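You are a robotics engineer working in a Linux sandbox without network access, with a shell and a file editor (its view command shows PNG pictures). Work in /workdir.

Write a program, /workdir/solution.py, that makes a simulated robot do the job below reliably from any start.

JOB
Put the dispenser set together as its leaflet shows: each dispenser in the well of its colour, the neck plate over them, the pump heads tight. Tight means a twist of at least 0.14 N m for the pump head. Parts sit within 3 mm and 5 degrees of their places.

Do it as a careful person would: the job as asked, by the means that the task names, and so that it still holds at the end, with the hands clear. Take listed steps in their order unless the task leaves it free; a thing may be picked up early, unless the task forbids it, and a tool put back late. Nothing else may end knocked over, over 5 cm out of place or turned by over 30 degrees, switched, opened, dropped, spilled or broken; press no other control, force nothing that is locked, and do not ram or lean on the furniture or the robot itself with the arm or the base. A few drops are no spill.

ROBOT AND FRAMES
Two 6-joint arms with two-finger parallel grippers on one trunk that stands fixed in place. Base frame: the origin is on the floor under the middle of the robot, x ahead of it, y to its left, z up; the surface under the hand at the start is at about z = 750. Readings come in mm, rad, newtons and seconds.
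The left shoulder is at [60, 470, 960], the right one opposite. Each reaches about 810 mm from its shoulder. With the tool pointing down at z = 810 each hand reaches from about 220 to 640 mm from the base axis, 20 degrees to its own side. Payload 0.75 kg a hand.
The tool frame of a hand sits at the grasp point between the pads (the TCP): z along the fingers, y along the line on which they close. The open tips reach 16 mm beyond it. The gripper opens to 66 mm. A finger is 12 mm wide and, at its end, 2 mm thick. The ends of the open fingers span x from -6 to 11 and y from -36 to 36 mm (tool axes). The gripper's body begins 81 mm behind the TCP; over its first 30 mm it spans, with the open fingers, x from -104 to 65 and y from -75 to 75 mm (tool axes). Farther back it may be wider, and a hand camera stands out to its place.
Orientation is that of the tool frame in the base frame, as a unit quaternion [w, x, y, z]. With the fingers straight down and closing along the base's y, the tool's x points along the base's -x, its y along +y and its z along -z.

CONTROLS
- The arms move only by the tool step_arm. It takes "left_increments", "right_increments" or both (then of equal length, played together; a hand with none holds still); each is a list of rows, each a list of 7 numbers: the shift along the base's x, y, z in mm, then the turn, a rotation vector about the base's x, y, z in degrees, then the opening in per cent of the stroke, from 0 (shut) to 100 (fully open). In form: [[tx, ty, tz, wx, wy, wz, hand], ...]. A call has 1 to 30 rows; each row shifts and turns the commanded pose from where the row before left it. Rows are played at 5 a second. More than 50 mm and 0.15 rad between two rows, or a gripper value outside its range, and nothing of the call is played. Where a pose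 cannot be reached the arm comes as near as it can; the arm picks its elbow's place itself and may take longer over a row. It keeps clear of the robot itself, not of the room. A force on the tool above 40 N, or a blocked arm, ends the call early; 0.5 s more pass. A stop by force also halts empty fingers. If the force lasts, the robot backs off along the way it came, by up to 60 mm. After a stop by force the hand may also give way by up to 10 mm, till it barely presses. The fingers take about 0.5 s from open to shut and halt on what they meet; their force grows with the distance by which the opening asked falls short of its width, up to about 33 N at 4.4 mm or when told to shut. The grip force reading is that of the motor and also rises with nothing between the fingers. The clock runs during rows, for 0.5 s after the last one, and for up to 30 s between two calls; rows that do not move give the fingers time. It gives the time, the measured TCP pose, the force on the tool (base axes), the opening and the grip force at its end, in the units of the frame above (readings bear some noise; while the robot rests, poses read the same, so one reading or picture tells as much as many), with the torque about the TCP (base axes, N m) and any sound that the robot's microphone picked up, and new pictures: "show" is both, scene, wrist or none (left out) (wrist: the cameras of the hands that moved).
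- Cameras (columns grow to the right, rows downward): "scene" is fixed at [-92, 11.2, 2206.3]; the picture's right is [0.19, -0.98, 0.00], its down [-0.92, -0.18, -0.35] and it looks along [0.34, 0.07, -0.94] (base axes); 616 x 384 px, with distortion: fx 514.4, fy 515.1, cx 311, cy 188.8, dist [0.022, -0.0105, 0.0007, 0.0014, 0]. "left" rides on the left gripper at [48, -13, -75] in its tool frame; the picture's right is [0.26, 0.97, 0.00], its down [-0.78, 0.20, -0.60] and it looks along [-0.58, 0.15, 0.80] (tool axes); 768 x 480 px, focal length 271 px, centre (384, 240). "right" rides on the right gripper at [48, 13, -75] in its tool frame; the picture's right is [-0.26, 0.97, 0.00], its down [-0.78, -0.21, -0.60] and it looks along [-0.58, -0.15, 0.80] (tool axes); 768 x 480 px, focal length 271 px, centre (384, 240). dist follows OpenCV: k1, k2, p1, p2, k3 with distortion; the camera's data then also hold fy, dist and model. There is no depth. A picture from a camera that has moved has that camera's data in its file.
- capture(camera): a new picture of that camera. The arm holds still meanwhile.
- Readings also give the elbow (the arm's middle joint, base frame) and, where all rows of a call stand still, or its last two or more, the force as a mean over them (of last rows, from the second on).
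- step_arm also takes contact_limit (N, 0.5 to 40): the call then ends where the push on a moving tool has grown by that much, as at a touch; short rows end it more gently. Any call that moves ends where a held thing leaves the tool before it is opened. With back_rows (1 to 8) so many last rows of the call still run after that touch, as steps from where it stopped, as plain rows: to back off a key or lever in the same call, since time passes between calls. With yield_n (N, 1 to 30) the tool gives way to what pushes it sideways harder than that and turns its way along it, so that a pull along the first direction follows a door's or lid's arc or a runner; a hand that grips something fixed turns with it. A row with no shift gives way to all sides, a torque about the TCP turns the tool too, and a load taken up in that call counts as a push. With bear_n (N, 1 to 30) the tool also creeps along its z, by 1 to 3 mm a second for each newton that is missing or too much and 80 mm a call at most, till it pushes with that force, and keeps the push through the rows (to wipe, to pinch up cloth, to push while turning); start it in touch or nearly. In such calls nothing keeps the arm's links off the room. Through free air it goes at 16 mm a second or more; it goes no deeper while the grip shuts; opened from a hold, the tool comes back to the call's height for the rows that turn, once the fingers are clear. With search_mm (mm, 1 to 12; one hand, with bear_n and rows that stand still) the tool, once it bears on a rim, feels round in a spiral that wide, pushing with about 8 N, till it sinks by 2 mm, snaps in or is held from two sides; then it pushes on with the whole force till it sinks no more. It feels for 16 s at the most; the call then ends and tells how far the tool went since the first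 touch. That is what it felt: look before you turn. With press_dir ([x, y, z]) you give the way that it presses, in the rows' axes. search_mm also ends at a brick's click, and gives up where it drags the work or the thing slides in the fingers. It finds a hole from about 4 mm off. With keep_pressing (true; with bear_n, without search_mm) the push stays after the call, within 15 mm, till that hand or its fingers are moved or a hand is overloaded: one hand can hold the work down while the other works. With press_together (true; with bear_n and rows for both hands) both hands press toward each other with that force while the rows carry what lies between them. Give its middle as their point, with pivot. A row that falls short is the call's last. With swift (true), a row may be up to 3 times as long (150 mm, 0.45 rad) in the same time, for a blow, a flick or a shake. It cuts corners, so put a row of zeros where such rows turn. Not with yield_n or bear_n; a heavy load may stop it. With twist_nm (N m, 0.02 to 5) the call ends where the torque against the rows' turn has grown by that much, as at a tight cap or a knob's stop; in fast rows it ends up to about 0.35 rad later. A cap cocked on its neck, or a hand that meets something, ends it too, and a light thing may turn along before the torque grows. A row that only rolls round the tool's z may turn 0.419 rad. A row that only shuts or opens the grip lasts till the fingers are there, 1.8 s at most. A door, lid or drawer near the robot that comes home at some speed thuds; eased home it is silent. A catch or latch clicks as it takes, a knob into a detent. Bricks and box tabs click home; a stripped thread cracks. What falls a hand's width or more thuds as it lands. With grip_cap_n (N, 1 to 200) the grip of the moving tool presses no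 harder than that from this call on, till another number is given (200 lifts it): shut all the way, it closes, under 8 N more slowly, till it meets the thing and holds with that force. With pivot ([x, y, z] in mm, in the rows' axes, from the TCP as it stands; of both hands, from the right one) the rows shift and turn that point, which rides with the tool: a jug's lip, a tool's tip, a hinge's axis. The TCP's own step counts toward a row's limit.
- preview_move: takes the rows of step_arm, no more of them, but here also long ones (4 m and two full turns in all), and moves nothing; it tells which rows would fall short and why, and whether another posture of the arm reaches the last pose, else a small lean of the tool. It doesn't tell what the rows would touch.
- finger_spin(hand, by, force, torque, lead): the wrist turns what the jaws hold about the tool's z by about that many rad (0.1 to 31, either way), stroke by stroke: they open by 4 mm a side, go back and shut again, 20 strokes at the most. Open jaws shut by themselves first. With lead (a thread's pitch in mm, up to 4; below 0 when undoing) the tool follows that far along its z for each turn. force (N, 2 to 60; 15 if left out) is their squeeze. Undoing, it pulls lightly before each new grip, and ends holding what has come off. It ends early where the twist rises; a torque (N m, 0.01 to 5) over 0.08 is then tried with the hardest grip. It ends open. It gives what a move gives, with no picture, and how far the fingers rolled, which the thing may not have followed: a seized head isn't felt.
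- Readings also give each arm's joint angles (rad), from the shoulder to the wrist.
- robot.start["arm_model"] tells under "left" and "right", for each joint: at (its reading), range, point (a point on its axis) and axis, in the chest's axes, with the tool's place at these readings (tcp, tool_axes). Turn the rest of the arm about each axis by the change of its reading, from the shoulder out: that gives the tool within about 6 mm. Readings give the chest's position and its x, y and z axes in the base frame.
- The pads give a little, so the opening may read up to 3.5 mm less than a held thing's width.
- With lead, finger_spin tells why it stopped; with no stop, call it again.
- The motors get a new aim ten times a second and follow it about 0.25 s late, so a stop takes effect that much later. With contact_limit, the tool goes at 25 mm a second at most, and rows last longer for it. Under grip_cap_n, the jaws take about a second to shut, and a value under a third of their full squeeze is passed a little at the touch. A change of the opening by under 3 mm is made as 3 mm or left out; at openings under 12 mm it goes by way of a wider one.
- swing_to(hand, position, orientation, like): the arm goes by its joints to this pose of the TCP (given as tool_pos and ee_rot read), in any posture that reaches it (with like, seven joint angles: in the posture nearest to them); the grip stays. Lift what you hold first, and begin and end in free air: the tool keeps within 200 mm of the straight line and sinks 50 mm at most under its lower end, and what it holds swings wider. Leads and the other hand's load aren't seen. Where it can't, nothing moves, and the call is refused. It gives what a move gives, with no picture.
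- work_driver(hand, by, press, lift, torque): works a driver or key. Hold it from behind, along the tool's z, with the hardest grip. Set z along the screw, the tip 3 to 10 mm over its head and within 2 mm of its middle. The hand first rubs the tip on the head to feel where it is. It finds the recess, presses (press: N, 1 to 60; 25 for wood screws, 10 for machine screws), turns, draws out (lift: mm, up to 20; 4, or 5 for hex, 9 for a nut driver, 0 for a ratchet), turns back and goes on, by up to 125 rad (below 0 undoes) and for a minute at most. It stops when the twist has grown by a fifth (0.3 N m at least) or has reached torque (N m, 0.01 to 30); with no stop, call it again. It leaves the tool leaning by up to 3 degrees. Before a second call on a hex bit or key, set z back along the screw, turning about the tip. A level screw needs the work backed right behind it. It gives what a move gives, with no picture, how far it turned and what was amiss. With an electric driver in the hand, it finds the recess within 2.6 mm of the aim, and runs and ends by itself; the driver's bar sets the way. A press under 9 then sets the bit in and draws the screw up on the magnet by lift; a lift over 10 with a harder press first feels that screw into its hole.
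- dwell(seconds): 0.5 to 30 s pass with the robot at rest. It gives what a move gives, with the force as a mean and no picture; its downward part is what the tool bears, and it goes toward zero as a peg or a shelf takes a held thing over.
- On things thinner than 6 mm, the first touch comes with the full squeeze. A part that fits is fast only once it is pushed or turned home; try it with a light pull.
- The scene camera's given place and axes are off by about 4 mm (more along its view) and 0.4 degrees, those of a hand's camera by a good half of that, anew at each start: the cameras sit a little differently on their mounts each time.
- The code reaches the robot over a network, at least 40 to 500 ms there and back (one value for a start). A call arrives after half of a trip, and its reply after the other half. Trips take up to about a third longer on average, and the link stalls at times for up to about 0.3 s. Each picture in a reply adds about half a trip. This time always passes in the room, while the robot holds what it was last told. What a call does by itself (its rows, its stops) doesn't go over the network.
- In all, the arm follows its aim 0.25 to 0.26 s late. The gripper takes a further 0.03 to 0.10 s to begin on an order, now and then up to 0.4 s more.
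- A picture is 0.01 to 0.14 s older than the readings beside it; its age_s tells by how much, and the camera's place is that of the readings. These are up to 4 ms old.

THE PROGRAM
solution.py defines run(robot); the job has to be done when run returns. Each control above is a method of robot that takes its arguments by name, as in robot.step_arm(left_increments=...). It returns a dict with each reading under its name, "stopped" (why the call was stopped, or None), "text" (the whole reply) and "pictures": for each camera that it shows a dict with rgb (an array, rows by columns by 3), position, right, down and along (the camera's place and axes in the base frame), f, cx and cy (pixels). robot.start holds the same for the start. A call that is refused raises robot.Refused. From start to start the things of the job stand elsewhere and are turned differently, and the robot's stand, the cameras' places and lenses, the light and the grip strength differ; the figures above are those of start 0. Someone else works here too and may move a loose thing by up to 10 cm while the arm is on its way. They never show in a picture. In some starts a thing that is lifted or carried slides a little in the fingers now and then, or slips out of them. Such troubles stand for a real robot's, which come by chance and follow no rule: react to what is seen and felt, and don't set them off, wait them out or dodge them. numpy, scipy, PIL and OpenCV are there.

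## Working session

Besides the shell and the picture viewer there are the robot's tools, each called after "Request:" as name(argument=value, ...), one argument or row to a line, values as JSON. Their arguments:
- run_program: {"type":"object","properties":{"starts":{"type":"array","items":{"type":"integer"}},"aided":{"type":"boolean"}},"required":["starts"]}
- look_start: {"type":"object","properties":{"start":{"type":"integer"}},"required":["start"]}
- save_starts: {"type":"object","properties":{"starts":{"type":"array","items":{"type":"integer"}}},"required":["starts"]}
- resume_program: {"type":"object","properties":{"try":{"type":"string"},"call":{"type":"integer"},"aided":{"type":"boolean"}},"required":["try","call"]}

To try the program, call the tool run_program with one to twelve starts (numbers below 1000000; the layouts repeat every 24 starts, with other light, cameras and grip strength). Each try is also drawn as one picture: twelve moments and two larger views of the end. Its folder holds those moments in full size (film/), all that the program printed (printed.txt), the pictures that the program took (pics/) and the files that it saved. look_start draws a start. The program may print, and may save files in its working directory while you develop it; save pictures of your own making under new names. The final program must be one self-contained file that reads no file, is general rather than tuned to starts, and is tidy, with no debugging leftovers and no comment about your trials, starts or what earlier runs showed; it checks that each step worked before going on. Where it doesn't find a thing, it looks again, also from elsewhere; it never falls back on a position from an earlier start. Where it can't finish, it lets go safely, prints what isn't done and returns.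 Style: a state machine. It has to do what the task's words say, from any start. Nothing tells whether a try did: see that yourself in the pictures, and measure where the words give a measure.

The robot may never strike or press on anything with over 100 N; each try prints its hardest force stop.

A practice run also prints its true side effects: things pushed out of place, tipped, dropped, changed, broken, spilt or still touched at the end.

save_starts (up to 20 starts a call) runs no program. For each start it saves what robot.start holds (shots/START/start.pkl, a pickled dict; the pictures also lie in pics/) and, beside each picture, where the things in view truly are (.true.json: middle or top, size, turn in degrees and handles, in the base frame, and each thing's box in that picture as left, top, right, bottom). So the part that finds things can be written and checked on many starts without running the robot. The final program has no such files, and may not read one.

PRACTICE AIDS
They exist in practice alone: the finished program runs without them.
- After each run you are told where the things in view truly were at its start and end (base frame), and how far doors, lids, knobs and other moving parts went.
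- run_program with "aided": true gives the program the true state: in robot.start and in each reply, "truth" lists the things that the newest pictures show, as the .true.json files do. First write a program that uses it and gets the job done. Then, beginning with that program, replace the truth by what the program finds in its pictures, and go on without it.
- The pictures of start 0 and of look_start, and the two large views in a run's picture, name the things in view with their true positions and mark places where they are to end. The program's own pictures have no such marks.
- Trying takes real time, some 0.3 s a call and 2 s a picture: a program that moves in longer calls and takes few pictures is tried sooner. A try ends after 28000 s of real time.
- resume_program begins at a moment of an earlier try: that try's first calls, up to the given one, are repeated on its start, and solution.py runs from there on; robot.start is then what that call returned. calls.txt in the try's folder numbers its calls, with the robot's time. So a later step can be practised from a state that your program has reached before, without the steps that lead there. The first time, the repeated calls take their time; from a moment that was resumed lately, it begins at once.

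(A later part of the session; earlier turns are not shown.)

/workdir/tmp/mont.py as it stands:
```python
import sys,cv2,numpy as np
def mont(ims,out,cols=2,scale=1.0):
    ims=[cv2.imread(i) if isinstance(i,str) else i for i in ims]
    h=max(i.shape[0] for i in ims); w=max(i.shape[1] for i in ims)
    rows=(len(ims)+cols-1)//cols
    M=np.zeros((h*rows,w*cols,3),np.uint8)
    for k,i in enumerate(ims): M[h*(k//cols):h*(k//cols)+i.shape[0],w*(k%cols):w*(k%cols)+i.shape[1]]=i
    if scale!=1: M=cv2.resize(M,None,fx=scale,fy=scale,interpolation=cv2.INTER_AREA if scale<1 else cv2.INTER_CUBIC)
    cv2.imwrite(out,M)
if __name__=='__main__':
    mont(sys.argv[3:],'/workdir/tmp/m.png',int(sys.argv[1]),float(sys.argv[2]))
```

```bash
cd /workdir && cat src/j_eyes.py && cat src/a_geom.py
```

```text
# ------------------------------------------------------------ looking round


class Eyes:
    """Takes the hand cameras to where they see well, and keeps the room up to date."""

    def __init__(self, arms, room, calibration):
        self.arms, self.room, self.calibration = arms, room, calibration
        self.cloud = None

    def visit(self, arm, tools, merits, margin=30.0):
        """A view from the best of the tool poses that the arm gets to, as a list of one or none."""
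        order = np.argsort(-merits)[:150]
        postures = inverse(arm.side, tools[order])
        free = self.room.arm_space(arm.side, postures, arm.balls(), arm.obstacles()) > margin
        for posture in postures[free][:4]:
            route = arm.route(posture)
            if route:
                arm.follow(route)
                return [arm.look()]
        return []

    def tour(self, targets, origin, near, far):
        """Views from unlike postures of targets on the table's left half, and of their mirror images."""
        views, weights = [], np.array([2, 2, 2, 1, 1.5, 0.7])
        for arm in self.arms:
            arm.other.park()
            taken = [arm.joints * weights]
            for x, y in targets:
                tools = arm.outlooks(np.r_[origin[:2] + (x, y * SIGN[arm.side]), TABLE_Z + 10], near, far)[0][:150]
                distances = cdist(inverse(arm.side, tools) * weights, taken)
                views += self.visit(arm, tools, distances.min(1) - 0.25 * distances[:, -1])
                taken.append(arm.joints * weights)
        return views

    def examine(self, arm, points, bodies, eyes=(), count=1, margin=30.0):
        """Close views of the points, from directions unlike those of the given eyes and of each other."""
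        target, eyes, views = points.mean(0), list(eyes), []
        near = np.clip(2 * norm(points - target, axis=1).max(), 150, 240)
        for _ in range(count):
            tools, spots = arm.outlooks(target, near, 380, lowest=20 * DEG, count=3000)
            hidden = np.any([body.hides(points, spots[:, None], 1.0)
                             for body in [PLATFORM, *bodies, *arm.other.bodies()]], 0).mean(1)
            sight = target + np.multiply.outer(np.linspace(0.2, 1, 16), spots - target)
            merits = (-3 * hidden - 2 * (self.room.terrain.distance(sight).min(0) < 1)
                      - norm(spots - target, axis=1) / 200 - 0.1 * norm(inverse(arm.side, tools) - arm.joints, axis=1))
            if eyes:
                merits += 2 * np.min([np.sin(angle(spots - target, eye - target)) for eye in eyes], 0).clip(0, 0.8)
            views += self.visit(arm, tools, merits, margin)
            eyes += [view.eye for view in views]
        return views

    def calibrate(self, views):
        for view in views:
            self.calibration.add(view, TABLE_Z + 5)
        self.calibration.solve(TABLE_Z + 5)
        for view in views:
            view.locate(self.calibration)

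    def survey(self, start):
        """Calibrates the arms from high up, finds the board and maps what stands round it."""
        room = self.room
        views = start + self.tour([(330, 230), (500, 230), (520, 60), (400, 0), (330, 60), (420, 150)],
                                  40 * Y, 330, 450)
        self.calibrate(views)
        if self.calibration.doubt > 2:
            raise Setback("the pictures do not fit together")
        self.find([room.board], views, {})
        if room.board.pose is None:
            raise Setback("the work board was not found")
        triples = self.look_beyond_board()
        close = self.tour_board(mapped_from=triples)
        self.calibrate(close + [triple[1] for triple in triples])
        return views + close + [triple[1] for triple in triples]

    def look_beyond_board(self):
        """Triples of views, a short step apart, of the board's surroundings."""
        shots = {"right": [((0, -360, 20), -300, X), ((150, -150, 100), -190, Y)],
                 "left": [((150, 60, 100), 110, Y), ((170, 370, 140), 330, Y), ((-20, 440, 20), 380, -X)]}
        board, triples = self.room.board.place, []
        for arm in self.arms[::-1]:
            arm.other.park()
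            for target, y, across in shots[arm.side]:
                eye = np.array([290, board[1] + y, TABLE_Z + 380])
                ray = board + target - eye
                tool = pose(eye, frame(ray, np.cross(ray, across)) @ frame([0, -0.55, 1], Y).T) @ inv(arm.mount)
                tools = shifted(tool, np.array([(-22, 28, 0), (0, 0, 0), (28, 22, 0)]) * [1, SIGN[arm.side], 1])
                triples.append([view for stop in tools for view in self.visit(arm, stop[None], np.ones(1), 0)])
        return [triple for triple in triples if len(triple) == 3]

    def tour_board(self, mapped_from=()):
        if mapped_from:
            self.cloud = np.vstack([Terrain.stereo(middle, [a, b]) for a, middle, b in mapped_from])
            self.room.terrain.build(self.cloud, self.room.board, [])
        return self.tour([(-70, 40), (-70, 200), (-30, 290), (60, 270), (130, 150), (60, 30), (0, 160)],
                         self.room.board.place, 220, 340)

    def allowed(self, points, amid_clutter):
        """Where a part may be: near the board, and inside nothing else."""
        room = self.room
        if room.board.pose is None:
            return np.ones(len(points), bool)
        free = [body.distance(points) > 2 for body in [PLATFORM, *room.known()] if not isinstance(body, Bottle)]
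        free += [PLATFORM.distance(points + 50 * Z) > 15, amid_clutter | (room.terrain.distance(points + 25 * Z) > 0)]
        return np.all(free, 0) & (abs(apply(inv(room.board.pose), points))[:, :2] < (430, 280)).all(1)

    def nearer_arm(self, part):
        return min(self.arms, key=lambda arm: stretch(arm.side, part.place))

    def look_at(self, part, arm=None, count=2):
        arm = arm or self.nearer_arm(part)
        arm.other.park()
        shape = self.room.whole(part)
        return self.examine(arm, apply(part.pose, shape.balls[::12, :3]), self.room.known(*shape.parts), count=count)

    def find(self, parts, views, last, amid_clutter=False):
        """Searches the views for those of the like parts that are missing, adding close views in case of doubt."""
        room, missing = self.room, [part for part in parts if part.pose is None]
        allowed = functools.partial(self.allowed, amid_clutter=amid_clutter)
        for attempt in itertools.takewhile(lambda _: missing, itertools.count()):
            niches = room.niches(missing[0]) + [last[part] for part in missing if part in last]
            finds, placed = search(missing[0], views, room.known(), allowed, niches), []
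            for merit, twin in finds:
                new = all(norm(twin.place - part.place) > 24 for part in room.known() if part in parts)
                if missing and new and merit > SURE:
                    placed.append(missing.pop())
                    placed[-1].pose = twin.pose
            if not placed:
                if attempt >= 2 or not finds or self.cloud is None:
                    return
                views += self.look_at(finds[0][1], count=3)

    def refit(self, part, views, play, widely=False):
        """Fits a part near its pose, which it keeps if it is not there; gives the quality.

        The caddy is fitted together with what it holds, and stays level.
        """
        room, poses, shape, others = self.room, [part.pose], part, self.room.known(part)
        if part is room.caddy:
            shape, play = room.assembly(), play * [1, 1, 0.2, 0.05, 0.05, 0.7]
            others = room.known(*shape.parts)
            poses += [*shoves(shape, views, others)] if widely else []
        elif room.on_neck(part):
            seat, cocked = room.seat(part), pose(7.5 * Z, rot(ring(10 * DEG, 0, count=6)[:, :3]))
            poses += [seat, backed(seat, 5), *(seat @ cocked)]
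        elif part in room.pieces and room.caddy.pose is not None and norm(gap(room.seat(part), part.pose)[:2]) < 10:
            poses.append(room.seat(part))
        elif isinstance(part, Pump) and play[0, 0] > 3:
            poses += [shifted(part.pose, rolled * np.cross(part.pose[:3, 2], Z)) for rolled in (-16, -8, 8, 16)]
        views = nearest(views, shape, others)
        quality, where = best_fit(shape, poses, views, others, play)
        if POOR < quality < GOOD and part in room.loose() and abs(where[2, np.argmax(part.extent)]) < 0.5:
            slid = shifted(where, np.outer((0, -30, -20, -10, 10, 20, 30), where[:3, np.argmax(part.extent)]))
            quality, where = best_fit(part, slid, views, others, play)
        if quality > FAIR:
            room.shift(part, where)
            if part in room.bottles and room.sits(part):
                part.pose = room.seat(part)
        return quality

    def take_stock(self, views):
        """Finds every part: where it last was if it surely is there, else wherever it shows best.

        A second round is for parts that were hidden by others, or that the map took for clutter.
        """
        room, last = self.room, {}
        self.refit(room.board, views, freedom(5, 1.5, 1, 0.2))
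        for part in room.known(room.board, *room.covered()):
            if self.refit(part, views, freedom(4, 4)) < GOOD:
                views += self.look_at(part)
                if self.refit(part, views, freedom(5, 4), widely=True) < (FAIR if part is room.caddy else GOOD):
                    last[part], part.pose = part.pose, None
        room.labelled &= room.caddy.pose is not None
        for amid_clutter in (False, True):
            for parts in [*([part] for part in (*room.bottles, room.caddy, room.plate)), room.pumps]:
                self.find(parts, views, last, amid_clutter)
        for part in room.parts:
            if part.pose is None:
                raise Setback(f"a {part.name} was not found")
        if not room.labelled:
            self.read_labels(views)
        self.cloud = room.terrain.build(self.cloud, room.board, room.known())
        room.surveyed, room.unsure = True, False

    def read_labels(self, views):
        """Tells each bottle its well by the colours of the caddy's labels, if need be from close by.

        A make-believe eave over the labels keeps the close views from merely grazing them.
        """
        room, caddy = self.room, self.room.caddy
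        labels = np.vstack([lattice(x + np.arange(-18, 19, 6), [-30.2], np.arange(-6, 15, 4)) for x in WELLS])
        ways = [caddy.pose, caddy.pose @ pose(axes=spin(2, np.pi))]
        eave = Body([box(-200, 200, -33.5, 33.5, 20, 21)], caddy.pose)

        def readings(where):
            points, total, weight = apply(where, labels), np.zeros((3, 3)), np.full((3, 1), 0.03)
            for view in nearest(views, caddy, [], 20):
                facing = unit(caddy.place - view.eye) @ where[:3, 1] - 0.15
                if facing > 0:
                    seen = view.sees(points, room.known(caddy)).reshape(3, 7, -1, 1).all(2) * facing ** 2
                    tints = view.pick(np.dstack([view.tint(colour) for colour in COLOURS]), view.project(points))
                    total += (tints.reshape(3, 7, -1, 3).max(2) * seen).sum(1)
                    weight += seen.sum(1)
            return [(np.sort((total / weight)[order, range(3)])[1:].prod(), order, where)
                    for order in itertools.permutations(range(3))]

        for side, enough in zip([None, *sorted(ways, key=lambda where: where[0, 1])], (0.3, 0.05, 0.01)):
            for arm in self.arms if side is not None else []:
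                arm.other.park()
                views += self.examine(arm, apply(side, labels[::5]), [eave, *room.known()], count=2)
            merit, order, caddy.pose = max(readings(ways[0]) + readings(ways[1]), key=lambda reading: reading[0])
            self.label_merit = merit, order  # DEV
            if merit > enough:
                for bottle, index in zip(room.bottles, order):
                    bottle.well = WELLS[index]
                room.labelled = True
                return
        raise Setback("the caddy's labels could not be read")

    def share_seen(self, part, view):
        shape = self.room.whole(part)
        return view.sees(apply(part.pose, shape.balls[::5, :3]), self.room.known(*shape.parts)).mean()

    def keep_track(self, views, *needed):
        """Refits the needed parts and what else the views show well; a part that has left its place is a setback."""
        room = self.room
        for part in room.known(room.board, *[arm.load for arm in self.arms]):
            good = [view for view in views if self.share_seen(part, view) > 0.5 and norm(view.eye - part.place) < 380]
            if part in needed or (len(good) >= 2 and part in [room.caddy, *room.loose()]):
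                if self.refit(part, views, freedom(3, 3, 1.5, 1.5)) < (FAIR if part in needed else POOR):
                    raise Setback(f"the {part.name} is not where it was")

    def confirm(self, part, view):
        """A part that the view should show has to be there."""
        if self.share_seen(part, view) > 0.4:
            if fit(part.at(part.pose), [view], self.room.known(part), freedom(2, 2, 1, 1)) < POOR:
                raise Setback(f"the {part.name} has been moved")

    def measure_hold(self, arm, views):
        """Finds how the load lies in the fingers, between which it may have slid and swung."""
        part, tool = arm.load, arm.tool
        if not arm.holding():
            raise Setback(f"the {part.name} slipped out of the fingers")
        part.pose = tool @ arm.hold
        if max(self.share_seen(part, view) for view in views) < 0.3:
            return
        pad, (x, y, z) = apply(tool, [3.5, 0, 8]), tool[:3, :3].T
        poses = [pose(pad + slide, rot(swing * DEG * y)) @ pose(-pad) @ part.pose
                 for slide in (0 * x, -10 * Z, 10 * x, -10 * x) for swing in (0, 12, -12, 25, -25, 40, -40)]
        play = np.vstack([np.c_[[3 * x, 3 * z], np.zeros((2, 3))], freedom(1, 1),
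                          5 * DEG * np.r_[np.cross(y, part.place - pad), y]])
        quality, where = best_fit(part, poses, views, self.room.known(part), play, GOOD, handicap=0.14)
        if quality < 0.9 * FAIR:
            raise Setback(f"the {part.name} does not lie in the fingers as it should")
        part.pose, arm.hold = where, inv(tool) @ where

    def sight_seat(self, part, goal, views):
        """The seat nearest to the goal as the views show it, shifted with the necks that it goes over."""
        room, offsets = self.room, []
        self.keep_track(views, room.caddy)
        seat = room.seat(part.at(goal))
        for bottle in [] if isinstance(part, Bottle) else room.bottles:
            neck = Neck().at(bottle.pose)
            if (part.at(seat).distance(apply(neck.pose, 40 * Z)[None])[0] < 9
                    and fit(neck, views, room.known(bottle), freedom(0.8, 0.1, 0.5)) > GOOD):
                offsets.append(apply(neck.pose, Neck.TIP * Z) - apply(room.seat(bottle), Neck.TIP * Z))
        return shifted(seat, np.sum(offsets, 0) / (len(offsets) + 0.3))

    def inspect(self, arm, part):
        """Takes a close look at a part that has to be where it was."""
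        views = self.look_at(part, arm)
        self.keep_track(views, part)
        if self.room.on_neck(part):
            find_nozzle(part, views, self.room.known(part))
        return views


"""Puts the dispenser set together: dispensers into their wells, the neck plate over them, pump heads tight.

The hand cameras first calibrate both arms and map the table. Every part is
found by its tints and then fitted, as a known shape, to the pictures' edges.
A planner picks the arm, hold and goal of each move, and the state machine in
the class Job carries the moves out, checking each step by sight or by feel.
"""

import collections
import copy
import enum
import functools
import itertools

import cv2
import numpy as np
from scipy import ndimage, sparse
from scipy.sparse.csgraph import connected_components
from scipy.spatial.distance import cdist
from scipy.spatial.transform import Rotation

# ---------------------------------------------------------------- geometry
# Lengths are in mm, angles in rad, and a pose is a 4 x 4 matrix.

X, Y, Z = np.eye(3)
DEG = np.pi / 180
norm = np.linalg.norm


def unit(v):
    return v / np.maximum(norm(v, axis=-1, keepdims=True), 1e-9)


def rot(vector):
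    return Rotation.from_rotvec(vector).as_matrix()


def rotvec(matrix):
    return Rotation.from_matrix(matrix).as_rotvec()


def spin(axis, angle):
    """Rotation matrices about coordinate axis 0, 1 or 2."""
    angle = np.asarray(angle, float)
    i, j = (axis + 1) % 3, (axis + 2) % 3
    m = np.zeros(angle.shape + (3, 3))
    m[..., axis, axis] = 1
    m[..., i, i] = m[..., j, j] = np.cos(angle)
    m[..., j, i] = np.sin(angle)
    m[..., i, j] = -m[..., j, i]
    return m


def pose(place=(0, 0, 0), axes=np.eye(3)):
    place = np.asarray(place, float)
    t = np.zeros(np.broadcast_shapes(place.shape[:-1], axes.shape[:-2]) + (4, 4))
    t[..., :3, :3], t[..., :3, 3], t[..., 3, 3] = axes, place, 1
    return t


def inv(t):
    axes = np.swapaxes(t[..., :3, :3], -1, -2)
    return pose(-(axes @ t[..., :3, 3:])[..., 0], axes)


def apply(t, points):
    points = np.asarray(points, float)
    if points.ndim == 1:
        return t[..., :3, :3] @ points + t[..., :3, 3]
    return points @ np.swapaxes(t[..., :3, :3], -1, -2) + t[..., None, :3, 3]


def shifted(t, shift):
    return pose(t[..., :3, 3] + shift, t[..., :3, :3])


def backed(t, distance):
    return t @ pose(-distance * Z)


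def nudged(t, step):
    """The pose after a shift and a turn about its own origin, in base axes."""
    return pose(t[:3, 3] + step[:3], rot(step[3:]) @ t[:3, :3])


def gap(a, b):
    """The step that nudges pose a to pose b."""
    return np.r_[b[:3, 3] - a[:3, 3], rotvec(b[:3, :3] @ a[:3, :3].T)]


def size(step):
    """A step's length, with a degree counting as much as 1.2 mm."""
    return max(norm(step[:3]), 70 * norm(step[3:]))


def frame(z, y):
    """Axes with the given z, and y as near to the given one as can be."""
    z = unit(np.asarray(z, float))
    x = unit(np.cross(y, z))
    return np.stack(np.broadcast_arrays(x, np.cross(z, x), z), -1)


def angle(a, b):
    return np.arccos(np.clip(np.sum(unit(a) * unit(b), -1), -1, 1))


def wrap(a, period=2 * np.pi):
    return (a + period / 2) % period - period / 2


def heading(v):
    return np.arctan2(v[..., 1], v[..., 0])
```

```bash
cd /workdir && cat tmp/seg.sh; cat tmp/lib2.py; cat tmp/ed.py; cat tmp/ks.sh; grep -n "== slide" runs/037_start200/log.txt; awk '/== choose/{c=NR} /== slide/{print c, NR; exit}' runs/037_start200/log.txt
```

```text
#!/bin/sh
# seg.sh RUN CALL [nstates] : log lines from the state entered at CALL; repeated fits -> best only
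awk -v c="$2" -v n="${3:-1}" '$1=="==" {if(on&&$4!=c&&++k>=n) exit; if($4==c&&!on) on=1} on' /workdir/runs/$1/log.txt | grep -v "None hardest" | python3 -c "
import sys,re,itertools
for k,g in itertools.groupby(sys.stdin,key=lambda l:l.split(' q0')[0] if l.startswith('   fit') else l):
    g=list(g)
    if len(g)>3 and k.startswith('   fit'): g=[max(g,key=lambda l:l.split(' q0')[1][:3]).rstrip()+f' x{len(g)}']
    for l in g: print(re.sub(' +',' ',l.rstrip()).replace(' dispenser','')[:150])
"
import glob,sys
for m in sorted(glob.glob('/workdir/src/*.py'))+['/workdir/dev/wrap.py']: exec(compile(open(m).read(),m,'exec'))
del print
D.f=sys.stdout
sys.path.insert(0,'/workdir/tmp')
from mont import mont
def snaps(run): return sorted(glob.glob(f'/workdir/runs/{run}*/snap*.pkl'),key=lambda f:int(f.split('snap')[1][:-4]))
def stockviews(f):
    V,cloud,P=pickle.load(open(f,'rb'))
    for v in V: v.rgb=cv2.imdecode(v.rgb,-1); v.clear=cv2.imdecode(v.clear,-1)
    return V,cloud,P
import json
def load(run,call):
    f=[s for s in snaps(run) if int(s.split('snap')[1][:-4])<=call][-1]
    return restore(f)[1]
def pics(run,a,b,job):
    d=glob.glob(f'/workdir/runs/{run}*')[0]; S=pickle.load(open(d+'/servo.pkl','rb')); V=[]; cal=job.eyes.calibration
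    C=[int(l.split()[0]) for l in open(d+'/calls.txt') if 'capture' in l]
    Fs=sorted([f[:-4] for f in glob.glob(d+'/pics/*.png') if '/000_' not in f and 'scene' not in f],key=lambda f:int(f.split('/')[-1].split('_')[0]))
    for c,f in zip(C[::-1],Fs[::-1]):
        if a<=c<=b:
            sd=f.split('_')[-1]
            p=json.load(open(f+'.json')); p['rgb']=cv2.imread(f+'.png')[...,::-1].copy()
            me,ot=[[s for s in S if s[0]<=c and (s[1]==sd)==k][-1:] for k in (True,False)]
            if not me or not ot: continue
            me,ot=me[0],ot[0]
            V.append(View(sd,p,me[3],me[6],arm_bodies(ot[1],cal.true_tool(ot[1],ot[3]),ot[6]),cal)); V[-1].call=c
    return V[::-1]
def show(V,parts,cols=6,scale=1): mont([crop(v,p,f'{v.call}') for p in parts for v in V],'/workdir/tmp/m.jpg',cols,scale)
def full(V,cols=2,scale=.8): mont([(255*(v.rgb[...,::-1]/255.)**.7).astype('u1') for v in V],'/workdir/tmp/m.jpg',cols,scale)
def path(f): return '/workdir/'+(f if '/' in f else f'src/{f}.py')
def sub(f,a,b):
    f=path(f); s=open(f).read(); assert s.count(a)==1,(f,a,s.count(a)); open(f,'w').write(s.replace(a,b))
def cut(f,a,b,new):
    f=path(f); s=open(f).read(); i=s.index(a); j=s.index(b,i+1) if b else len(s); open(f,'w').write(s[:i]+new+s[j:])
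#!/bin/bash
# ks.sh NSEEDS layouts...
cd /workdir; n=$1; shift; a=("$@"); h=$(( (${#a[@]}+1)/2 ))
OMP_NUM_THREADS=1 python3 tmp/ks.py $n ${a[@]:0:$h} > tmp/o1 2>&1 &
[ ${#a[@]} -gt 1 ] && OMP_NUM_THREADS=1 python3 tmp/ks.py $n ${a[@]:$h} > tmp/o2 2>&1 || true; wait; cat tmp/o1 tmp/o2 | cut -c1-200
395:== slide call 428 sim 903.4 real 1154 cpu 86
384 395
```

```bash
cd /workdir && n=$(grep -n "== slide" runs/037_start200/log.txt | head -1 | cut -d: -f1); sed -n "$((n-14)),$((n+22))p" runs/037_start200/log.txt | cut -c1-220; ls runs/037_start200 | head -40; cat tmp/fake.py
```

```text
   reg q0.70 d[-2.8 -0.2 -1. ][ 0.  -0.8 -0.1] #406
   fit refit neck plate n2 q0.80 d[0.2 0.2 0.2][ 0.1 -0.3  0.2] err[ 0.3  0.3 -0.5] tilt 0.4/0 z858.0
   fit refit neck plate n2 q0.80 d[ 0.6  0.8 -0.4][-0.  -0.8 -0.2] err[ 0.3  0.3 -0.5] tilt 0.4/0 z858.0
== choose call 407 sim 860.5 real 1115 cpu 81
  plan 3.0 left caddy merit -75 w58/66 from [434.4 -42.3 780.1] tilt 44 to [364.7 101.4 779.6] tilt 43 at [-59.   -0.   12.5]
== pick call 407 sim 860.5 real 1119 cpu 85
   glide r 2mm to [ 270. -400. 1080.] calls 0 left 2.3 dF [0. 0. 0.] o66.0 #408
   glide r 2mm to [ 270. -400. 1080.] calls 0 left 2.3 dF [0. 0. 0.] o66.0 #408
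   fit refit caddy n2 q0.63 d[-0.   0.1 -0.1][0.1 0.  0.1] err[ 0.2  0.6 -0.3] tilt 0.4/0 z779.0
   glide l 1mm to [436.4  51.3 903.7] calls 0 left 0.8 dF [0. 0. 0.] o65.9 #415
   glide l 75mm to [436.4  51.3 828.7] calls 4 left 1.6 dF [-9.2  5.3  3.4] o65.9 #419
   fit confirm caddy n1 q0.56 d[ 0.4 -0.2 -0.1][0.9 0.3 0.3] err[ 0.6  0.4 -0.5] tilt 1.2/0 z779.0
   fit refit caddy n3 q0.62 d[-0. -0. -0.][ 0.  0. -0.] err[ 0.2  0.6 -0.3] tilt 0.4/0 z779.0
   glide l 50mm to [435.6  16.8 792.6] calls 7 left 2.6 dF [-1.4  2.9  0.3] o65.9 #427
== slide call 428 sim 903.4 real 1154 cpu 86
PRINT SLIDE: row 1 steps farther than a row can; nothing moved
== recover call 441 sim 921.6 real 1242 cpu 86
PRINT RECOVER: a pose is out of reach
== recover call 442 sim 923.5 real 1248 cpu 86
== look_again call 442 sim 923.5 real 1248 cpu 86
   reg q0.18 d[ 0.8  0.8 -1.4][ 0.  -0.2 -0.1] #445
   reg q0.33 d[-2.  -0.7 -4.8][-0.3 -0.6 -0. ] #448
   reg q0.40 d[-1.5 -1.1 -1.1][-0.2 -0.3 -0.2] #450
   reg q0.29 d[-0.3 -1.  -0.6][-0.1 -0.3 -0.2] #453
   reg q0.23 d[-0.1 -1.7  1.5][-0.1 -0.1  0.1] #455
   reg q0.16 d[2.2 0.1 3.5][-0.5  0.1  0.1] #460
   reg q0.10 d[ 1.3 -0.3  0.9][ 0.1  0.3 -0.3] #462
   glide l 1mm to [ 270.  400. 1080.] calls 0 left 1.1 dF [0. 0. 0.] o66.0 #464
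   glide l 1mm to [ 270.  400. 1080.] calls 0 left 1.1 dF [0. 0. 0.] o66.0 #464
   reg q0.17 d[ 0.8 -0.4  0.3][-0.2  0.  -0. ] #466
   reg q0.27 d[-0.2 -0.4 -2.5][ 0.3 -0.3  0.5] #477
   reg q0.27 d[-0.4 -1.6 -1.8][ 0.3 -0.2  0. ] #482
   reg q0.49 d[ 0.6 -0.6 -3.1][-0.1 -0.   0.3] #484
   fit refit caddy n8 q0.09 d[-2.5  1.2 -0.9][ 0.  -0.   1.1] err[ 95.7 -62.2  -9.2] tilt 0.3/90 z787.0
   reg q0.15 d[1.9 0.5 0.6][ 0.   0.4 -0.1] #486
   reg q0.25 d[0.7 0.  1.1][0.2 0.2 0.1] #489
   fit refit caddy n8 q0.08 d[-8.   0.5 -0.8][ 0.2  0.1 -1.3] err[ 90.2 -62.9  -9.1] tilt 0.5/90 z787.0
calls.txt
film
film.png
fits0.jpg
fits1.jpg
fits10.jpg
fits11.jpg
fits12.jpg
fits13.jpg
fits14.jpg
fits15.jpg
fits16.jpg
fits17.jpg
fits18.jpg
fits2.jpg
fits3.jpg
fits4.jpg
fits5.jpg
fits6.jpg
fits7.jpg
fits8.jpg
fits9.jpg
log.txt
pics
printed.txt
servo.pkl
snap1038.pkl
snap113.pkl
snap129.pkl
snap134.pkl
snap141.pkl
snap156.pkl
snap167.pkl
snap192.pkl
snap197.pkl
snap202.pkl
snap212.pkl
snap223.pkl
snap243.pkl
snap249.pkl
exec(open('/workdir/tmp/lib2.py').read())
pickle=types.SimpleNamespace(load=pickle.load,dump=lambda *a:None)
os.chdir('/tmp')
class Fake:
    w=41
    class Refused(Exception): pass
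    def __init__(s,job): s.T={a.side:a.read for a in job.arms}; s.o={a.side:a.opening for a in job.arms}; s.job=job
    def step_arm(s,**k):
        (key,rows),=k.items(); sd=key.split('_')[0]
        for r in rows:
            assert norm(r[:3])<50 and norm(r[3:6])*DEG<.15,r
            s.T[sd]=nudged(s.T[sd],np.r_[r[:3],np.array(r[3:6])*DEG]); s.o[sd]=r[6]*.66 or s.w
        q=inverse(sd,s.T[sd]); q[[0,3,5]]*=-SIGN[sd]; D.calls+=1
        return {sd+'_joint angles':np.insert(q,2,0),sd+'_tool_pos':s.T[sd][:3,3],sd+'_contact_force':np.zeros(3),sd+'_ft_torque':np.zeros(3),sd+'_opening':s.o[sd],'stopped':None}
def fake(run,state,k=0):
    f=[f for f in snaps(run) if pickle.load(open(f,'rb'))[0]==state][k]
    job=restore(f)[1]; bot=Fake(job); job.robot=bot
    for a in job.arms: a.robot=bot; a.look=lambda a=a:types.SimpleNamespace(eye=a.tool[:3,3])
    job.eyes.confirm=job.eyes.inspect=lambda *a:None
    return job,bot
```

```bash
cd /workdir && cat src/d_view.py src/e_cal.py src/f_terrain.py
```

```text
# ---------------------------------------------------------------- pictures


class View:
    """A hand camera's picture, with where it was taken and what was in the way."""

    def __init__(self, side, picture, read, opening, screens, calibration):
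        self.side, self.read, self.screens = side, read, screens
        self.rgb, self.f = picture["rgb"], picture["f"]
        self.centre = np.array([picture["cx"], picture["cy"]]) - 0.5
        axes = Rotation.from_matrix(np.c_[picture["right"], picture["down"], picture["along"]])
        self.mount = inv(read) @ pose(picture["position"], axes.as_matrix())
        self.locate(calibration)
        self.clear = np.ones(self.rgb.shape[:2], np.uint8)
        for sign in (1, -1):
            finger = self.project(apply(self.tool, finger_points(sign, opening, FINGER[:, 0])))
            cv2.fillConvexPoly(self.clear, cv2.convexHull(finger.astype(np.int32)), 0)
        self.clear = cv2.erode(self.clear, np.ones((25, 25)))
        self.clear[:4] = self.clear[-4:] = self.clear[:, :4] = self.clear[:, -4:] = 0

    def locate(self, calibration, bias=np.eye(4)):
        self.tool = bias @ calibration.true_tool(self.side, self.read)
        self.camera = self.tool @ calibration.true_mount(self.side, self.mount)
        self.eye = self.camera[:3, 3]

    def project(self, points):
        local = (points - self.eye) @ self.camera[:3, :3]
        return local[..., :2] / np.maximum(local[..., 2:], 3) * self.f + self.centre

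    @staticmethod
    def pick(image, pixels, blend=cv2.INTER_LINEAR):
        """The image's values at an array of pixels; zero outside."""
        flat = pixels.reshape(-1, 2).astype(np.float32)
        sheet = np.pad(flat, ((0, 512 - len(flat) % 512), (0, 0))).reshape(-1, 512, 2)
        values = cv2.remap(image, sheet, None, blend).reshape(-1, *image.shape[2:])
        return np.float32(values[:len(flat)]).reshape(pixels.shape[:-1] + image.shape[2:])

    def shows(self, pixels):
        return self.pick(self.clear, pixels, cv2.INTER_NEAREST) > 0

    def sees(self, points, bodies):
        """Which points lie in the picture, hidden neither by the bodies nor by the other arm."""
        seen = self.shows(self.project(points))
        if seen.any():
            middle = points.mean(0)
            way, radius = unit(self.eye - middle), norm(points - middle, axis=1).max()
            for body in [*bodies, *self.screens]:
                if norm(np.cross(body.place - middle, way)) < radius + norm(body.extent):
                    seen[seen] = ~body.hides(points[seen], self.eye, 1.0 if body in self.screens else -1.0)
        return seen

    def tint(self, name):
        """An image, from 0 to 1, of how well each pixel shows a tint; the fingers set the white balance."""
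        fingers = np.median(self.rgb[::8, ::8][self.clear[::8, ::8] == 0], 0) + 8
        red, green, blue = cv2.split(np.log((cv2.boxFilter(self.rgb, cv2.CV_32F, (3, 3)) + 8) / np.float32(fingers)))
        u, v = red - green, blue - green
        if name == "black":
            hollow = cv2.morphologyEx(red, cv2.MORPH_BLACKHAT, np.ones((61, 61)))
            return np.clip(np.minimum((hollow - 0.25) / 0.3, (0.26 - np.hypot(u, v)) / 0.1), 0, 1)
        if name == "white":
            ridge = cv2.morphologyEx(blue, cv2.MORPH_TOPHAT, np.ones((13, 13)))
            return cv2.dilate(np.clip((ridge - 0.15) / 0.25, 0, 1), np.ones((3, 3)))
        image = np.clip({"teal": (-u - 0.12 - np.maximum(v, 0)) / 0.15,
                         "orange": np.minimum(-v - 0.5, 3 * (u - 0.28)) / 0.2,
                         "purple": (np.minimum(v, 2.5 * u) - 0.08) / 0.12,
                         "brown": np.minimum(u - 0.05, 1.9 * u + v) / 0.06,
                         "grey": (0.2 - np.hypot(u, 0.7 * v)) / 0.1}[name], 0, 1)
        if name in COLOURS:
            for outline in cv2.findContours(np.uint8(image > 0.5), cv2.RETR_EXTERNAL, cv2.CHAIN_APPROX_SIMPLE)[0]:
                if len(outline) > 20:
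                    cv2.fillConvexPoly(image, cv2.convexHull(outline), 1)
        return image

    def sample(self, points):
        pixels = self.project(points)
        return self.pick(self.rgb, pixels), self.shows(pixels)

    def contrast(self, points, step):
        """How much the colour differs a step to either side of the points."""
        before, after = (np.log(self.sample(points + sign * step)[0] + 8) for sign in (-1, 1))
        return norm(after - before, axis=-1)


# ------------------------------------------------------------- calibration


class Calibration:
    """Finds each arm's joint zero errors and its camera's seat on the hand.

    Features that several hand pictures share are adjusted together with these
    twelve numbers per arm, so that all pictures agree on one room.
    """

    PRIOR = np.tile(np.r_[[0.015] * 3, [0.05] * 3, 2.5, 2.5, 4.0, [0.004] * 3], 2)

    def __init__(self):
        self.errors = np.zeros(24)
        self.views, self.features, self.links = [], [], []
        self.doubt = np.inf

    def of(self, side):
        return self.errors.reshape(2, 12)[SIDES.index(side)]

    def true_tool(self, side, read):
        return forward(side, inverse(side, read) + self.of(side)[:6])

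    def true_mount(self, side, mount):
        return nudged(mount, self.of(side)[6:])

    def add(self, view, table_z):
        """Links the view's features, taken as seen from above, to the earlier views'."""
        corner, grain = np.array([60.0, -650.0]), 1.25
        ground = np.stack(np.meshgrid(corner[0] + grain * np.arange(720),
                                      corner[1] + grain * np.arange(1120), [table_z]), -1)[:, :, 0]
        colours, seen = view.sample(ground)
        if not seen.any():
            return
        grey = cv2.cvtColor(colours, cv2.COLOR_RGB2GRAY)
        grey = np.clip(110 * (grey / np.median(grey[seen])) ** 0.7, 0, 255).astype(np.uint8)
        sift = cv2.SIFT_create(1500, contrastThreshold=0.008, edgeThreshold=12)
        keys = sift.detect(grey, cv2.erode(seen.astype(np.uint8), np.ones((13, 13))))
        keys = {k.pt: cv2.KeyPoint(*k.pt, k.size, 0, k.response, k.octave) for k in keys}
        if len(keys) < 30:
            return
        keys, codes = sift.compute(grey, list(keys.values()))
        places = corner + grain * (np.array([k.pt for k in keys]) - 0.25)
        spots = (view.project(np.c_[places, np.full(len(keys), table_z)]) - view.centre) / view.f
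        codes = np.sqrt(codes / codes.sum(1, keepdims=True))
        start = sum(len(f[0]) for f in self.features)
        for old_spots, old_places, old_codes, old_start in self.features:
            mine, theirs = self.match(codes @ old_codes.T * (cdist(places, old_places) < 90))
            if len(mine) >= 12:
                _, agree = cv2.findEssentialMat(spots[mine], old_spots[theirs], np.eye(3),
                                                cv2.RANSAC, 0.999, 1 / view.f)
                if agree is not None and agree.sum() >= 10:
                    self.links.append(np.c_[start + mine, old_start + theirs][agree.ravel() > 0])
        self.views.append(view)
        self.features.append((spots, places, codes, start))

    @staticmethod
    def match(likeness):
        rows, best = np.arange(len(likeness)), likeness.argmax(1)
        mutual = likeness.argmax(0)[best] == rows
        first = likeness[rows, best]
        likeness[rows, best] = 0
        rows = rows[mutual & (first > 0.9) & (1 - first < 0.55 * (1 - likeness.max(1)))]
        return rows, best[rows]

    def motion(self, view):
        """How the view's camera shifts and turns with each of the errors."""
        tool, points, axes = chain(view.side, inverse(view.side, view.tool))
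        table = np.zeros((6, 2, 12))
        mine = table[:, SIDES.index(view.side)]
        mine[:3, :6], mine[3:, :6] = np.cross(axes, view.camera[:3, 3] - points).T, axes.T
        mine[:3, 6:9] = mine[3:, 9:] = tool[:3, :3]
        return table.reshape(6, 24)

    def solve(self, table_z):
        """Adjusts the errors; doubt then tells in mm how well the cameras are placed."""
        links = np.concatenate(self.links + [np.zeros((0, 2), int)])
        if len(links) < 100:
            return
        spots = np.concatenate([f[0] for f in self.features])
        seen_in = np.repeat(np.arange(len(self.views)), [len(f[0]) for f in self.features])
        graph = sparse.coo_matrix((np.ones(len(links)), links.T), (len(spots),) * 2)
        track = connected_components(graph, directed=False)[1]
        shared = np.bincount(track)[track] >= 2
        spots, seen_in = spots[shared], seen_in[shared]
        track = np.unique(track[shared], return_inverse=True)[1]
        gather = sparse.csr_matrix((np.ones(len(track)), (track, np.arange(len(track)))))

        def per_track(values):
            return (gather @ values.reshape(len(track), -1)).reshape(-1, *values.shape[1:])

        cameras = np.array([v.camera for v in self.views])[seen_in]
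        rays = unit((cameras[:, :3, :3] @ np.c_[spots, np.ones(len(spots))][..., None])[..., 0])
        depth = np.clip((table_z - cameras[:, 2, 3]) / np.minimum(rays[:, 2], -0.05), 100, 800)
        points = per_track(cameras[:, :3, 3] + rays * depth[:, None]) / np.bincount(track)[:, None]
        focal = self.views[0].f
        for count, scale in enumerate(np.repeat([30, 30, 10, 3, 1, 0.5], 4)):
            cameras = np.array([v.camera for v in self.views])[seen_in]
            arms = points[track] - cameras[:, :3, 3]
            local = (arms[:, None] @ cameras[:, :3, :3])[:, 0]
            depth = np.maximum(local[:, 2:], 20)
            miss = (local[:, :2] / depth - spots) * focal
            weight = 1 / np.sqrt(1 + np.sum(miss ** 2, 1) / scale ** 2) / max(scale / 2, 0.4)
            if scale < 2:
                weight[norm(miss, axis=1) > 5 * scale] = 0
            lens = np.concatenate([np.tile(np.eye(2), (len(depth), 1, 1)),
                                   -(local[:, :2] / depth)[..., None]], 2)
            by_point = (lens @ cameras[:, :3, :3].transpose(0, 2, 1)
                        * (focal * weight[:, None] / depth)[..., None])
            by_error = (np.concatenate([-by_point, np.cross(by_point, arms[:, None])], 2)
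                        @ np.array([self.motion(v) for v in self.views])[seen_in])
            miss = (miss * weight[:, None])[..., None]
            by_point_t = by_point.transpose(0, 2, 1)
            loose = np.linalg.inv(per_track(by_point_t @ by_point) + 1e-5 * np.eye(3))
            mixed, pull = per_track(by_point_t @ by_error), per_track(by_point_t @ miss)
            flat, reduced = by_error.reshape(-1, 24), (loose @ mixed).reshape(-1, 24)
            stiffness = (flat.T @ flat - reduced.T @ mixed.reshape(-1, 24)
                         + np.diag(self.PRIOR ** -2))
            force = flat.T @ miss.ravel() - reduced.T @ pull.ravel() + self.errors / self.PRIOR ** 2
            step = -np.linalg.solve(stiffness, force) * (count >= 3)
            points -= (loose @ (pull + mixed @ step[:, None]))[..., 0]
            self.errors += step
            for view in self.views:
                view.locate(self)
        spread = np.linalg.inv(stiffness)
        self.doubt = max(np.sqrt(np.trace(m[:3] @ spread @ m[:3].T))
                         for m in map(self.motion, self.views))


# ----------------------------------------------------------------- terrain


class Terrain:
    """The table with whatever else stands on it, as a height map measured by stereo."""

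    CORNER, CELL, SHAPE = np.array([100.0, -717.0, TABLE_Z]), 6.0, (140, 240, 64)

    def __init__(self):
        self.field = None

    def distance(self, points):
        if self.field is None:
            return points[..., 2] - (TABLE_Z + 270)
        cells = np.clip(np.rint((points - self.CORNER) / self.CELL).astype(int), 0, np.array(self.SHAPE) - 1)
        return self.field[cells[..., 0], cells[..., 1], cells[..., 2]]

    @staticmethod
    def stereo(view, neighbours):
        """Points of the room where the view's texture matches both neighbours'."""
        def texture(v):
            grey = np.log(v.rgb.mean(2, np.float32) + 12)
            return cv2.GaussianBlur(grey, (0, 0), 1) - cv2.GaussianBlur(grey, (0, 0), 4)

        def window(image):
            return cv2.blur(image, (5, 5))

        pixels = np.indices(view.clear.shape, np.float32)[::-1, ::2, ::2].transpose(1, 2, 0)
        rays = np.dstack([(pixels - view.centre) / view.f, np.ones(pixels.shape[:2])]) @ view.camera[:3, :3].T
        rays /= np.maximum(-rays[..., 2:], 0.05)
        drops = 1 / np.linspace(1 / 1500, 1 / 110, 100)
        mine, matches = texture(view)[::2, ::2], np.ones((len(drops), *rays.shape[:2]), np.float32)
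        energy = window(mine ** 2)
        for other in neighbours:
            whole = texture(other) * other.clear
            origin, ways = (np.float32(v @ other.camera[:3, :3]) for v in (view.eye - other.eye, rays))
            for drop, match in zip(drops.tolist(), matches):
                local = origin + drop * ways
                there = local[..., :2] * (other.f / np.maximum(local[..., 2:], 3)) + np.float32(other.centre)
                theirs = cv2.remap(whole, there, None, cv2.INTER_LINEAR)
                likeness = window(mine * theirs) / np.sqrt((energy + 3e-5) * (window(theirs ** 2) + 3e-5))
                np.minimum(match, likeness, out=match)
        best = matches.argmax(0)
        rival = functools.reduce(np.maximum, (match * (abs(index - best) > 5) for index, match in enumerate(matches)))
        sure = (matches.max(0) > np.maximum(0.75, rival + 0.05)) & (view.clear[::2, ::2] > 0)
        sure = cv2.filterSpeckles(np.where(sure, best, -9).astype(np.int16), -9, 30, 1)[0] >= 0
        return (view.eye + rays * drops[best][..., None])[sure]

    def build(self, points, board, parts):
        """Maps, and gives, the measured points that belong neither to the known parts nor to the robot."""
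        foreign = (abs(apply(inv(board.pose), points))[:, :2] > board.extent[:2] + 8).any(1)
        foreign &= points[:, 2] > TABLE_Z + 18
        for body in [PLATFORM, *parts]:
            foreign &= body.distance(points) > 22
        edges = [corner + self.CELL * (np.arange(count + 1) - 0.5)
                 for corner, count in zip(self.CORNER, self.SHAPE)]
        counts = np.float32(np.histogramdd(points[foreign], edges)[0])
        overhead = np.cumsum(counts[..., ::-1], 2)[..., ::-1]
        solid = (overhead >= 2) & (ndimage.uniform_filter(overhead, (3, 3, 1)) >= 1.5)
        solid[:, :10] = solid[:, -10:] = True
        flat = np.float32([ndimage.distance_transform_edt(~layer) for layer in solid.transpose(2, 0, 1)])
        levels = np.arange(len(flat), dtype=np.float32)[:, None, None]
        self.field = self.CELL * np.sqrt(np.dstack([(flat ** 2 + (levels - level) ** 2).min(0) for level in levels]))
        return points[foreign]
```

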